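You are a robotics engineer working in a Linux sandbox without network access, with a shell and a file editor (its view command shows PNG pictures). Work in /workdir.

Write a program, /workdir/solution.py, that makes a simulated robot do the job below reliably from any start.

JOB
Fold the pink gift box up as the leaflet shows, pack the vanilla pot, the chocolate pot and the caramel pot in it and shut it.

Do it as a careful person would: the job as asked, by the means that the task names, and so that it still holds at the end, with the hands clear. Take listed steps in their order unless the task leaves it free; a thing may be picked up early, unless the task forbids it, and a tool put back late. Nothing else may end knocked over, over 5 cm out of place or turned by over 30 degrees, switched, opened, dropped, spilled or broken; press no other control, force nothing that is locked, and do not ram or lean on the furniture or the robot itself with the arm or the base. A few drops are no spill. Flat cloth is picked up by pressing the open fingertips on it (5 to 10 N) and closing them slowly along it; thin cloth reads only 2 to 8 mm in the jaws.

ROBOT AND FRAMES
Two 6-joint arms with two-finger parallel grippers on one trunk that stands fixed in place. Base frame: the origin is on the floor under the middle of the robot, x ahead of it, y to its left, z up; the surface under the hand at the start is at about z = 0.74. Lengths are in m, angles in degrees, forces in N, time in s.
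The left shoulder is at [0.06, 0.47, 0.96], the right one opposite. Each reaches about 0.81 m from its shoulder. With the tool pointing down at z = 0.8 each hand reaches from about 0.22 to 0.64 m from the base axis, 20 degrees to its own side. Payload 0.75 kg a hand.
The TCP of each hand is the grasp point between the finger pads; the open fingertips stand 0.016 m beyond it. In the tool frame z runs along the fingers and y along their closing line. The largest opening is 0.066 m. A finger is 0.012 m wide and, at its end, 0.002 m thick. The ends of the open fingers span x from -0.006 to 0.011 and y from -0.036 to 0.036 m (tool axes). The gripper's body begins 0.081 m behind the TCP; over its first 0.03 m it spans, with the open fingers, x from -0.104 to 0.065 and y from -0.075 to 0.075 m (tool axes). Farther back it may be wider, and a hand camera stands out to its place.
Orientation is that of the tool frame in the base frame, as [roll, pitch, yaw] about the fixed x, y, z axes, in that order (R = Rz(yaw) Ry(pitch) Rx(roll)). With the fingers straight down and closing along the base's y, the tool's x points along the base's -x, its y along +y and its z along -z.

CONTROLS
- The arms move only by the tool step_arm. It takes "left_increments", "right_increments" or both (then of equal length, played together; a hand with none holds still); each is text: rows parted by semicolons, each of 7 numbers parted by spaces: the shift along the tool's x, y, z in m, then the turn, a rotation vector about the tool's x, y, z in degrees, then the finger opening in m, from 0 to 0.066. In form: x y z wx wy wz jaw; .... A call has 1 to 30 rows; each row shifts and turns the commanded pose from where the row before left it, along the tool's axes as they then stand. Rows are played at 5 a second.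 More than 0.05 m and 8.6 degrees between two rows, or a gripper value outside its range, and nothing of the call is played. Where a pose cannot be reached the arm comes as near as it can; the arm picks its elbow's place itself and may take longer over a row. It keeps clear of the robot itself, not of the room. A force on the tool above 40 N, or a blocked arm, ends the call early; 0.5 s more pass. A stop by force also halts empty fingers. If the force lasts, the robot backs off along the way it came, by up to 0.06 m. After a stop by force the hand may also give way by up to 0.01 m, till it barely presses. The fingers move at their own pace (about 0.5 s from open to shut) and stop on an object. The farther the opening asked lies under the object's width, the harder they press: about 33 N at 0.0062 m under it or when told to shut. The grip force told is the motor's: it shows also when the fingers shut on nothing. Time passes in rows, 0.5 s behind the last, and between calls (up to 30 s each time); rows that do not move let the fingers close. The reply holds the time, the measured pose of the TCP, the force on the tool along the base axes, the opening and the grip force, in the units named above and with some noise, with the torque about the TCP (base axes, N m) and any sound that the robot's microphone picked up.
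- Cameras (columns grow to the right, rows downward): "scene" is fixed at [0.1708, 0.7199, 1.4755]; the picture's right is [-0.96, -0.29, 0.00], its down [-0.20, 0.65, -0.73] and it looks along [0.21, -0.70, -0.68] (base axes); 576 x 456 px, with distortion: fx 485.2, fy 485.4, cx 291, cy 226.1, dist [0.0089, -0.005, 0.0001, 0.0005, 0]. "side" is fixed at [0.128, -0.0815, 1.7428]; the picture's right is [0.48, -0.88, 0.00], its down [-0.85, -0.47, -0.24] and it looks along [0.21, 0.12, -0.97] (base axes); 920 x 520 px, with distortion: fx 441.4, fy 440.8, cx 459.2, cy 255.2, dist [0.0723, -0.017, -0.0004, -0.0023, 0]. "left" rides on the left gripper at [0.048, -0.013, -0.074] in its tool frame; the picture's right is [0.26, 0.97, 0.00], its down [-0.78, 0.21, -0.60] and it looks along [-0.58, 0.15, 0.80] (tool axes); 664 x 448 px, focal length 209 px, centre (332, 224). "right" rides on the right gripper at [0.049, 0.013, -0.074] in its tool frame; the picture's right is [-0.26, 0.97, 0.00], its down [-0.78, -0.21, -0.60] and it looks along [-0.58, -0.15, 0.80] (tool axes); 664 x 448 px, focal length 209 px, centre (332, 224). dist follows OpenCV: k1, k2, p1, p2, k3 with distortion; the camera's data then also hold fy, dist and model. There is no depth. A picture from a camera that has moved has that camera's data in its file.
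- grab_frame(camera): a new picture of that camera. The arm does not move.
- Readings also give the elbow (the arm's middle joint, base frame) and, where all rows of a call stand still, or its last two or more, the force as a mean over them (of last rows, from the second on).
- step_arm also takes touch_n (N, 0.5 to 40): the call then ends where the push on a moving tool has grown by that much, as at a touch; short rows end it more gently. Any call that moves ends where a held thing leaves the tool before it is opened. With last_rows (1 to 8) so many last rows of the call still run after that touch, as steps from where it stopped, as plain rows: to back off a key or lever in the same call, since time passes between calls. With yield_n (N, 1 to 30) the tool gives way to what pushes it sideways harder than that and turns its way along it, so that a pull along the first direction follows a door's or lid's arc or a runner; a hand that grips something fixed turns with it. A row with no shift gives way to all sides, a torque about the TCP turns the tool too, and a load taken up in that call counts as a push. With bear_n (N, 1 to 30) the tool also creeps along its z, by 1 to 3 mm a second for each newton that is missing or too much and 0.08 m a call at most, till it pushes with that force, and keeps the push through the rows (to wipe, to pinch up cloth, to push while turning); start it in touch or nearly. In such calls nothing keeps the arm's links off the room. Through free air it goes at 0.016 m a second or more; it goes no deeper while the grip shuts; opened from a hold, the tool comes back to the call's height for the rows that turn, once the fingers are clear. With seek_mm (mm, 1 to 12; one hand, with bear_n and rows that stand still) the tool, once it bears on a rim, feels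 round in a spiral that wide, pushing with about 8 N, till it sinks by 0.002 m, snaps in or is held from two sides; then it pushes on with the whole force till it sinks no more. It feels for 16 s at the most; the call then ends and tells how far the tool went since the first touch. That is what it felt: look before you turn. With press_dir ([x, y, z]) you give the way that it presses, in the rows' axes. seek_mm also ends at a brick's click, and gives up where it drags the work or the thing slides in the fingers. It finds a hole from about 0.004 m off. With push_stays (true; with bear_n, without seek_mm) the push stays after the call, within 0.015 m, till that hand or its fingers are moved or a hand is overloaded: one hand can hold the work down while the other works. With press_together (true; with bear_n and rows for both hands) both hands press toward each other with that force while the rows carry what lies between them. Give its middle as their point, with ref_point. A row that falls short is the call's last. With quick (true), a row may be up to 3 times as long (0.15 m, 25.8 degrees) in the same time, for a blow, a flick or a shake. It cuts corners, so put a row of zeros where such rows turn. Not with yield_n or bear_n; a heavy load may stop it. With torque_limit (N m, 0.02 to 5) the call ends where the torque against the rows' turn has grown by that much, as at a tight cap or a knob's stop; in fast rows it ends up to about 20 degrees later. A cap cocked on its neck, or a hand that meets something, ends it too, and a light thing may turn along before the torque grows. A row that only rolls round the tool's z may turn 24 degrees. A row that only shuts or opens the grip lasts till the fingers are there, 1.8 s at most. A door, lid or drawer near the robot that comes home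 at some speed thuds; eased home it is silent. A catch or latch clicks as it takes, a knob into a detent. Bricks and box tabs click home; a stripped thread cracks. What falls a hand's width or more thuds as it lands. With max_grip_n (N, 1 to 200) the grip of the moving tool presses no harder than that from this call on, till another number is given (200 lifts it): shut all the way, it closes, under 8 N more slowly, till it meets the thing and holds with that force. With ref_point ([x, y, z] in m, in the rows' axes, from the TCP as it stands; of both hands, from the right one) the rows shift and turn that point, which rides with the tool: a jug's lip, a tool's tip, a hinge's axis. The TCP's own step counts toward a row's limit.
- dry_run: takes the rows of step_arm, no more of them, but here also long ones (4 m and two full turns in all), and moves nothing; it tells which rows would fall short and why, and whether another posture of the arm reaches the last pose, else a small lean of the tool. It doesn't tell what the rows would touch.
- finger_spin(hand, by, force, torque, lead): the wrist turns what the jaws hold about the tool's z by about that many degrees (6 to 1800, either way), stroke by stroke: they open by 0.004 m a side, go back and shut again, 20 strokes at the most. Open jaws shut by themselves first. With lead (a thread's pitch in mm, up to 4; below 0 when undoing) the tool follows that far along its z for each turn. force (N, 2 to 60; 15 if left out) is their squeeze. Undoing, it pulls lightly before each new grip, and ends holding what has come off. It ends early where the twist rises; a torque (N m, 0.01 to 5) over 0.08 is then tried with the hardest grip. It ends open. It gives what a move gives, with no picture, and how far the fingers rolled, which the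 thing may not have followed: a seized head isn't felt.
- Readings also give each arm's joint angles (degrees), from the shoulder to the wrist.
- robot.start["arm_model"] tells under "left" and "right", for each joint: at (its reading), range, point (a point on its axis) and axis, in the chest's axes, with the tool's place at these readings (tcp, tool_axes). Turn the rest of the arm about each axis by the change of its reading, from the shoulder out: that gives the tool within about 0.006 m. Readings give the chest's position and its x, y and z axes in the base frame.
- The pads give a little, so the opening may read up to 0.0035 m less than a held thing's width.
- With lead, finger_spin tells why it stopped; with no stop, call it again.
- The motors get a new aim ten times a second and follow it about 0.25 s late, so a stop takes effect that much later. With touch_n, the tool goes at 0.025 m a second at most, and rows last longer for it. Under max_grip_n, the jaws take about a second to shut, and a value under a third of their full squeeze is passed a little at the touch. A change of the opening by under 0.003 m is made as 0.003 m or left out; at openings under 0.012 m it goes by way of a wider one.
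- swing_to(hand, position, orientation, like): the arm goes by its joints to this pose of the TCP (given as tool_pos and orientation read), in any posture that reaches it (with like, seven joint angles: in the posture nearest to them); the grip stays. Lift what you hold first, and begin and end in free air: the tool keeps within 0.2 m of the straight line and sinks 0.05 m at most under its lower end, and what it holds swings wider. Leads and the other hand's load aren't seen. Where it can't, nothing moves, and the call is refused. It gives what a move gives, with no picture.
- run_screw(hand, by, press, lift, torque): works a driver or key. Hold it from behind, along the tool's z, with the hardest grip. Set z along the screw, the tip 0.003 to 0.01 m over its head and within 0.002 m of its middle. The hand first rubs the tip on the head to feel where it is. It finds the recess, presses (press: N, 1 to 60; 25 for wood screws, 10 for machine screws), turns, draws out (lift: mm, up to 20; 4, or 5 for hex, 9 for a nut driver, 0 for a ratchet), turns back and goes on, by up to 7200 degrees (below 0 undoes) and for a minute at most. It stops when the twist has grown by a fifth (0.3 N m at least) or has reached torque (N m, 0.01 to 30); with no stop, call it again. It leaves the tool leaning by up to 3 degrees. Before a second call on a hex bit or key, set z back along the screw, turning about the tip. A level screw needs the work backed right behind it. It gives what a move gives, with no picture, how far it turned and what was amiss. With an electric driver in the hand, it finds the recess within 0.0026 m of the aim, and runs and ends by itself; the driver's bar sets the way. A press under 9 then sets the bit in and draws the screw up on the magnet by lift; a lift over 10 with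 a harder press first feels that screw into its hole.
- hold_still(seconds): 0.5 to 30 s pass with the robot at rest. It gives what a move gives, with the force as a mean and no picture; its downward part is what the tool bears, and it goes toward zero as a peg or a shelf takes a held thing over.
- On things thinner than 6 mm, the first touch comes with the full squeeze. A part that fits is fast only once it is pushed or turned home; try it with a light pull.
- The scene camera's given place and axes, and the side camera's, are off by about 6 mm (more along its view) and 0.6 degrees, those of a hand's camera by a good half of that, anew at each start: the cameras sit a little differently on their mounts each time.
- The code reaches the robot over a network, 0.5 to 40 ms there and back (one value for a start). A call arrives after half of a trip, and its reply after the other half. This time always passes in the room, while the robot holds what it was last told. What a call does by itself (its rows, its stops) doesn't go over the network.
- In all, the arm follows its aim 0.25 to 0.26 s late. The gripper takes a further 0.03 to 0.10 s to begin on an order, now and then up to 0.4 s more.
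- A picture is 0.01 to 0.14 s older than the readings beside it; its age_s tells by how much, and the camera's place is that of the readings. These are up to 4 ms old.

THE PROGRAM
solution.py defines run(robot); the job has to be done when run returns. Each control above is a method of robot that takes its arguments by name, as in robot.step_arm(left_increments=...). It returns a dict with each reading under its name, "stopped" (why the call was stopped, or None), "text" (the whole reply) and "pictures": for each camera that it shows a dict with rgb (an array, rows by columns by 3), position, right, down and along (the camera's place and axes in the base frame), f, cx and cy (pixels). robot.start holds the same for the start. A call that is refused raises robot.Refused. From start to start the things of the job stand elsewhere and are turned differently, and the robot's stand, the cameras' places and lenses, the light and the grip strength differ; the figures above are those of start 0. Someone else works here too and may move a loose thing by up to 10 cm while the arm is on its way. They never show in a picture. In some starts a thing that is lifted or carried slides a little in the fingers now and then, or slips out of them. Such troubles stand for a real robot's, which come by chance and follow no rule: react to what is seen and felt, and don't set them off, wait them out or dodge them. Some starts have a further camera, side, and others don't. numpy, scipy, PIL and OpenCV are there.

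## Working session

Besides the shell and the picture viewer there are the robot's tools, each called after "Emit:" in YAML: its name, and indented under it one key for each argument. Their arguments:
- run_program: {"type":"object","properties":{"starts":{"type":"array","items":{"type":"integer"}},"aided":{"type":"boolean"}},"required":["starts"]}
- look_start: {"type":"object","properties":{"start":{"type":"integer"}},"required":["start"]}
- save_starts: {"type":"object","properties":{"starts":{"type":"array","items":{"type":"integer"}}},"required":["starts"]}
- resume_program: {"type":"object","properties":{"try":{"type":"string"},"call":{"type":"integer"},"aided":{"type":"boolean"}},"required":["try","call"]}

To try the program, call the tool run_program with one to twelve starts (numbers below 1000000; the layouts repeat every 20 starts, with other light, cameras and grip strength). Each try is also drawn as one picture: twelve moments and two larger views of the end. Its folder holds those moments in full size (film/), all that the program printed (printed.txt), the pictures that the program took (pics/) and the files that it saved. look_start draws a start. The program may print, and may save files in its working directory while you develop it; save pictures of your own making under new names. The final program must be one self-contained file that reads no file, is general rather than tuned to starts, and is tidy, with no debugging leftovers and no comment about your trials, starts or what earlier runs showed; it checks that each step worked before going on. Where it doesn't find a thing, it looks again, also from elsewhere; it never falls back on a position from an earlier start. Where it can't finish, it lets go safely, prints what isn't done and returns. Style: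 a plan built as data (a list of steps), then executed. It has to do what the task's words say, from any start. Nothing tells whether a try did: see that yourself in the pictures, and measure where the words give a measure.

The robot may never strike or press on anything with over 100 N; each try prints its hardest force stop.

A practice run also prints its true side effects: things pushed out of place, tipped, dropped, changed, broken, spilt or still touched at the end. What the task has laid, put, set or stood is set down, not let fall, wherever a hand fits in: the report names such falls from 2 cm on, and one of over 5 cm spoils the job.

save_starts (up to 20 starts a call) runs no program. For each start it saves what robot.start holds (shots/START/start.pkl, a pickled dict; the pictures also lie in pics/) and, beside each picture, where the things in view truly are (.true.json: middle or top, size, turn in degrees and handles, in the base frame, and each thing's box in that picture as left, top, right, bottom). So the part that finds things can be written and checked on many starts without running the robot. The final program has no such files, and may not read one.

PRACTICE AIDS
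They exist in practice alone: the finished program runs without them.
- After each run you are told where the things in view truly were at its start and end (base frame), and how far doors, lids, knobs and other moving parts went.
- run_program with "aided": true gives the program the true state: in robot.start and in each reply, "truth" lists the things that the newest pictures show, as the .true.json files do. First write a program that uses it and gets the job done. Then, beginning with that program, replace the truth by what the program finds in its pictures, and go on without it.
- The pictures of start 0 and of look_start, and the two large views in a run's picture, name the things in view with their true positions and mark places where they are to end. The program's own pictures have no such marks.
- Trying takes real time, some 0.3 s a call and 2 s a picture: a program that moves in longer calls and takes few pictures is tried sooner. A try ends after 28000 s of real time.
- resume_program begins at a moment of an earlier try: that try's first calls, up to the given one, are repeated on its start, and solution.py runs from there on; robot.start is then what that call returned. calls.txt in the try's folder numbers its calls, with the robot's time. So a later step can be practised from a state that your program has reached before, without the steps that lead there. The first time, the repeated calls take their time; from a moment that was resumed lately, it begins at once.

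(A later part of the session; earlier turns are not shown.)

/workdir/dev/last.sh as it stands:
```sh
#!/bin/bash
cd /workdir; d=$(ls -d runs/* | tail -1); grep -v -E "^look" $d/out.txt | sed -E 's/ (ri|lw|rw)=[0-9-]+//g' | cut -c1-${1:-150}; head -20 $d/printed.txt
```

```bash
cd /workdir; dev/last.sh; grep -c pinch runs/046_start6/more.txt
```

```text
34 l -45,-100,28 e 0.4,1.5,3.1 F -0,-1,-5 j0.0/14 | 346,176,741 -92 t0 F=19
35 l -45,-80,41 e 0.3,3.8,3.6 F -1,-2,-4 j0.0/15 | 346,176,741 -92 t0 F=19
36 l -45,-42,41 e -2.5,2.7,0.5 F -3,-4,2 j0.0/15 | 346,176,741 -92 t0 F=19
37 l -45,-24,29 e -2.4,2.0,-0.5 F -2,-4,2 j0.0/15 | 346,176,741 -92 t0 F=19
38 l -45,-19,21 e -2.7,1.2,-2.1 F -3,-4,3 j0.0/15 | 346,176,741 -92 t0 F=19
40 l -45,-69,114 e 1.0,1.8,4.5 F 0,1,-4 j0.0/15 | 346,176,741 -92 t0 F=19
MARK 40 
MARK 85 
92 r 75,0,1 e 0.8,1.8,-0.1 F -8,4,19 j0.0/22 | 347,182,741 -93 t0 F=18 rt=1
97 l -62,166,30 e -5.5,2.4,2.1 F -2,-3,0 j60.2/1 | 348,182,741 -94 t0 B=7 F=18 L=3 rt=1
98 l -68,137,86 e -0.8,-1.0,-0.7 F -0,8,-7 j60.2/1 | 348,182,741 -94 t0 B=33 F=18 L=7 rt=1
99 l -71,84,117 e -1.0,0.8,1.1 F -1,8,-6 j60.2/0 | 348,182,741 -94 t0 B=60 F=18 L=7 rt=1
100 l -72,22,115 e -2.3,0.0,2.3 F -1,7,-6 j60.2/0 | 348,182,741 -94 t0 B=89 F=18 L=7 rt=1
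102 l -201,103,150 e -1.4,2.5,3.7 F -0,-0,-4 j59.8/0 | 348,182,741 -94 t0 B=46 F=18 L=1 rt=1
103 r 280,-30,170 e -0.3,0.2,-2.4 F -7,3,-1 j0.0/22 | 348,182,741 -94 t0 li=24 lt=1 L=1 rt=1
MARK 103 
110 l -134,66,22 e -0.9,-0.5,0.5 F 1,-2,1 j1.0/28 | 351,181,741 -93 t0 B=54 F=18 lbe=-1 li=24 lt=1
111 l -134,51,27 e -0.6,0.1,1.6 F -0,4,-4 j1.0/28 | 352,180,742 -93 t1 B=89 F=18 lbe=-1 li=24 lo=1 lt=1
112 l -134,40,24 e -0.8,-0.4,1.4 F -1,2,4 j1.0/28 | 351,180,744 -93 t2 B=113 F=18 lbe=-2 li=24 lo=2 lt=1
113 l -134,34,20 e -1.6,0.0,1.5 F -1,2,3 j1.0/28 | 352,181,746 -93 t2 B=130 F=18 lbe=-2 lfe=1 li=20 lo=2
MARK 113 
MISS 0.06600861594752946
MISS 0.07466331357511187
MISS 0.07466331424094282
MISS 0.03422491804167646
118 r 75,26,35 e -6.4,-6.3,16.4 F -10,6,-1 j0.0/21 | 349,181,744 -94 t1 B=131 lbe=-2 lfe=1 li=20 lo=1
119 l -183,0,57 e -2.2,1.1,2.6 F -1,3,-6 j13.9/0 | 327,185,741 -98 t0 B=108 lbe=1 li=19 lt=-1 L=1 rt=1
120 l -233,0,97 e -1.4,0.9,2.0 F 1,-1,-4 j13.9/0 | 327,185,741 -98 t0 B=108 li=19 lt=-1 L=1 rt=1
MISS 0.027872972882197204
121 r 75,15,22 e -1.6,-10.3,-5.8 F 2,-1,2 j0.0/22 | 274,204,741 -119 t0 B=78 lfe=1 li=20 lt=-1 L=1
MISS 0.13313658639311987
123 r 145,73,106 e 33.9,-30.9,71.4 F 6,-5,0 j0.0/22 | 270,205,741 -121 t0 lbe=1 lfe=1 li=20 lt=-1 L=1
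MARK 123 
4
```

```bash
cd /workdir; ls; ls dev; wc -l dev/*.py; cat dev/c1_model.py
```

```text
dev
pics
runs
shots
solution.py
start0
__pycache__
an1.py
an2.py
an3.py
an4.py
an5.py
box0.py
c1_model.py
c2_vision.py
c3_arm.py
cam.py
dbg.py
fing.py
flat.png
kin.py
last.sh
lib0.py
lib1.py
m_scene.png
mont.py
off.py
s2.py
s3.py
show.py
sk.py
t.png
t1.py
t2.png
test1.py
    25 dev/an1.py
    21 dev/an2.py
    36 dev/an3.py
    26 dev/an4.py
    29 dev/an5.py
    46 dev/box0.py
   207 dev/c1_model.py
   289 dev/c2_vision.py
   183 dev/c3_arm.py
    24 dev/cam.py
   106 dev/dbg.py
    50 dev/fing.py
    30 dev/kin.py
    31 dev/lib0.py
    72 dev/lib1.py
     9 dev/mont.py
    37 dev/off.py
   205 dev/s2.py
   134 dev/s3.py
    16 dev/show.py
   158 dev/sk.py
     8 dev/t1.py
    16 dev/test1.py
  1758 total
import cv2
import numpy as np
from scipy.spatial.transform import Rotation

MM = 0.001
HANDS = ("left", "right")
TABLE_Z = 0.74
inv = np.linalg.inv


# ---------------------------------------------------------------- geometry

def unit(v):
    v = np.asarray(v, float)
    return v / (np.linalg.norm(v, axis=-1, keepdims=True) + 1e-12)


def turn(rotvec):
    return cv2.Rodrigues(np.asarray(rotvec, float))[0]


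def turn_of(matrix):
    return Rotation.from_matrix(matrix[:3, :3]).as_rotvec()


def frame(position=(0, 0, 0), axes=np.eye(3)):
    pose = np.eye(4)
    pose[:3, :3], pose[:3, 3] = axes, position
    return pose


def hinge(point, axis, angle):
    axes = turn(axis * angle)
    return frame(point - axes @ point, axes)


def apply(pose, points):
    return np.asarray(points) @ pose[:3, :3].T + pose[:3, 3]


def twists_of(pose):
    """Six rows (spin, velocity): shifts along the pose's axes, then turns about them."""
    axes = pose[:3, :3].T
    return np.block([[np.zeros((3, 3)), axes], [axes, np.cross(pose[:3, 3], axes)]])


def nudge(six):
    return frame(six[:3], turn(six[3:]))


def corners(x, y, z):
    return np.array([(a, b, c) for a in x for b in y for c in z], float)


# ---------------------------------------------------------------- the box
# Box frame: u to the right, v to the back, w up, from the table under the floor's middle.

CARD = 1.5 * MM


class Panel:
    def __init__(self, name, parent, outline, mirror=(1, 1)):
        """The outline (mm, on the flat blank) begins with the crease to the parent."""
        self.name, self.parent = name, parent
        flat = np.array(outline, float) * mirror * MM
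        self.outline = np.c_[flat, np.full(len(flat), CARD / 2)]
        self.middle = self.outline.mean(0)
        along = unit(np.roll(self.outline, -1, 0) - self.outline)
        outward = np.cross(along, (0, 0, 1))
        self.outward = outward * np.sign(((self.outline - self.middle) * outward).sum(1))[:, None]
        self.pivot, self.axis = self.outline[0], np.cross(-self.outward[0], (0, 0, 1))


def make_panels():
    wall = [(-103.5, 51), (103.5, 51), (103.5, 106.8), (-103.5, 106.8)]
    ear = [(103.5, 53.8), (103.5, 105), (126, 104.7), (151, 90.3), (151, 56.5), (148.5, 54)]
    wing = [(97.5, 202), (97.5, 108), (110, 112), (124, 121.5), (136.5, 136), (146.8, 153), (146.8, 185)]
    tuck = [(94.2, 206), (94.2, 238), (91.5, 247), (85, 254), (76, 257)]
    panels = [
        Panel("floor", None, [(-105.8, -51), (105.8, -51), (105.8, 51), (-105.8, 51)]),
        Panel("front", "floor", wall, (1, -1)),
        Panel("back", "floor", wall),
        Panel("lid", "back", [(-97.5, 106.8), (97.5, 106.8), (97.5, 206), (-97.5, 206)]),
        Panel("tuck", "lid", [(-94.2, 206)] + tuck + [(-u, v) for u, v in tuck[:0:-1]]),
    ]
    for side, s in zip(HANDS, (-1, 1)):
        panels += [
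            Panel(side + " front ear", "front", ear, (s, -1)),
            Panel(side + " back ear", "back", ear, (s, 1)),
            Panel(side + " outer", "floor", [(105.8, -51.5), (105.8, 51.5), (161.7, 51.5), (161.7, -51.5)], (s, 1)),
            Panel(side + " top", side + " outer", [(161.7, -49), (161.7, 49), (166.7, 49), (166.7, -49)], (s, 1)),
            Panel(side + " inner", side + " top", [(166.7, -49), (166.7, 49), (221, 46), (221, -46)], (s, 1)),
            Panel(side + " wing", "lid", wing, (s, 1)),
        ]
    return panels


PANELS = make_panels()
INDEX = {p.name: i for i, p in enumerate(PANELS)}


def make_carries():
    """carries[i, j]: folding panel i takes panel j along."""
    carries = np.eye(len(PANELS), dtype=bool)
    for j, panel in enumerate(PANELS[1:], 1):
        carries[:, j] |= carries[:, INDEX[panel.parent]]
    return carries


CARRIES = make_carries()


def panel_poses(base, angles):
    poses = [base]
    for panel, angle in zip(PANELS[1:], angles):
        poses.append(poses[INDEX[panel.parent]] @ hinge(panel.pivot, panel.axis, angle))
    return np.array(poses)


def make_rims(spacing=4 * MM):
    """Points along all panel borders: place, outward way, panel, and the panel joined there (or -1)."""
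    rims = []
    for i, panel in enumerate(PANELS):
        for k, (a, b) in enumerate(zip(panel.outline, np.roll(panel.outline, -1, 0))):
            count = int(np.linalg.norm(b - a) / spacing)
            for share in (np.arange(count) + 0.5) / max(count, 1):
                point = a + share * (b - a)
                probe = point + panel.outward[k] * 0.5 * MM
                joined = [j for j, other in enumerate(PANELS)
                          if j != i and (((probe - other.outline) * other.outward).sum(1) < 0).all()]
                thumb_notch = panel.name == "front" and k == 2 and abs(point[0]) < 11 * MM
                tab = panel.name.endswith("inner") and k == 2 and abs(point[1]) < 10 * MM
                if not (thumb_notch or tab):
                    rims.append((point, panel.outward[k], i, joined[0] if joined else -1))
    return [np.array(column) for column in zip(*rims)]


RIM_POINT, RIM_OUT, RIM_PANEL, RIM_JOINED = make_rims()


def ray_hits(poses, eye, points):
    """For each panel and point: where the ray from the eye meets the panel (1 at the point), else inf."""
    hits = np.full((len(PANELS), len(points)), np.inf)
    for i, (panel, pose) in enumerate(zip(PANELS, poses)):
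        back = inv(pose)
        start = apply(back, eye)
        way = apply(back, points) - start
        reach = (CARD / 2 - start[2]) / (way[:, 2] + 1e-12)
        met = start + reach[:, None] * way
        inside = (met @ panel.outward.T <= (panel.outline * panel.outward).sum(1)).all(1) & (reach > 0)
        hits[i, inside] = reach[inside]
    return hits


# ---------------------------------------------------------------- the robot

TIP = frame(np.array([3.3, 0, 17.5]) * MM)
FINGER = np.array([(8.3, 0, 17.5), (-1.6, 0, 17.5), (8.3, 2.5, 17.5), (-1.6, 2.5, 17.5), (20, 26.5, -38),
                   (-22, 26.5, -38), (-27, 7, -50), (-27, 27, -50), (25, 7.5, -54), (25, 27, -54)]) * MM
CARRIAGE = corners((-20, 20), (7.5, 28), (-54, -71)) * MM
BODY = [corners((-30, 28), (-75, 75), (-81, -105)) * MM, corners((-104, -55), (-22, 22), (-85, -140)) * MM,
        corners((-60, 30), (-28, 28), (-100, -190)) * MM, corners((30, 65), (-26, 26), (-66, -98)) * MM]
FINGER_EDGES = np.array([[(-2.8, 0.5, 14.2), (-23.8, 6.4, -42.4)], [(6.3, 0.2, 17.5), (0.4, 0.2, 17.5)],
                         [(8.4, 4.2, 15.0), (14.5, 16.8, -14.9)]]) * MM


class Chain:
    """The six moving joints of one arm."""
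    JOINTS = [0, 1, 3, 4, 5, 6]

    def __init__(self, model, chest):
        self.rest = np.radians(model["at"])[self.JOINTS]
        self.limits = np.radians(model["range"])[self.JOINTS]
        self.points = apply(chest, np.array(model["point"])[self.JOINTS])
        self.axes = unit(np.array(model["axis"])[self.JOINTS]) @ chest[:3, :3].T
        self.tool = chest @ frame(model["tcp"], Rotation.from_matrix(np.transpose(model["tool_axes"])).as_matrix())

    def forward(self, joints):
        """Tool pose, and a point and the axis of each joint."""
        pose, points, axes = np.eye(4), [], []
        for point, axis, angle in zip(self.points, self.axes, joints - self.rest):
            points.append(apply(pose, point))
            axes.append(pose[:3, :3] @ axis)
            pose = pose @ hinge(point, axis, angle)
        return pose @ self.tool, np.array(points), np.array(axes)

    def solve(self, goal, joints):
        """Joint angles near the given ones for a tool pose, and by how much they miss it (m)."""
        joints = np.array(joints, float)
        for _ in range(50):
            pose, points, axes = self.forward(joints)
            miss = np.r_[goal[:3, 3] - pose[:3, 3], 0.2 * turn_of(goal[:3, :3] @ pose[:3, :3].T)]
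            if np.linalg.norm(miss) < 2e-5:
                break
            jacobian = np.vstack([np.cross(axes, pose[:3, 3] - points).T, 0.2 * axes.T])
            step = jacobian.T @ np.linalg.solve(jacobian @ jacobian.T + 2e-5 * np.eye(6), miss)
            joints = np.clip(joints + step * min(1, 0.25 / np.abs(step).max()), *self.limits.T)
        return joints, np.linalg.norm(miss)

    def posture(self, goal):
        """Joint angles for a tool pose, with the elbow up and the wrist unflipped."""
        way = goal[:3, 3] - 0.15 * goal[:3, 2] - self.points[0]
        side = np.sign(self.points[0][1])
        seed = np.r_[-side * np.arctan2(way[1], way[0]), np.radians([25, 100, 0, 55, 0])]
        seed[5] = turn_of(inv(self.forward(seed)[0]) @ goal) @ self.tool[:3, :3].T @ self.axes[5]
        tries = [self.solve(goal, seed + (0, 0, 0, 0, 0, shift)) for shift in (0, -2 * np.pi * np.sign(seed[5]))]
        return min(tries, key=lambda found: found[1])
```

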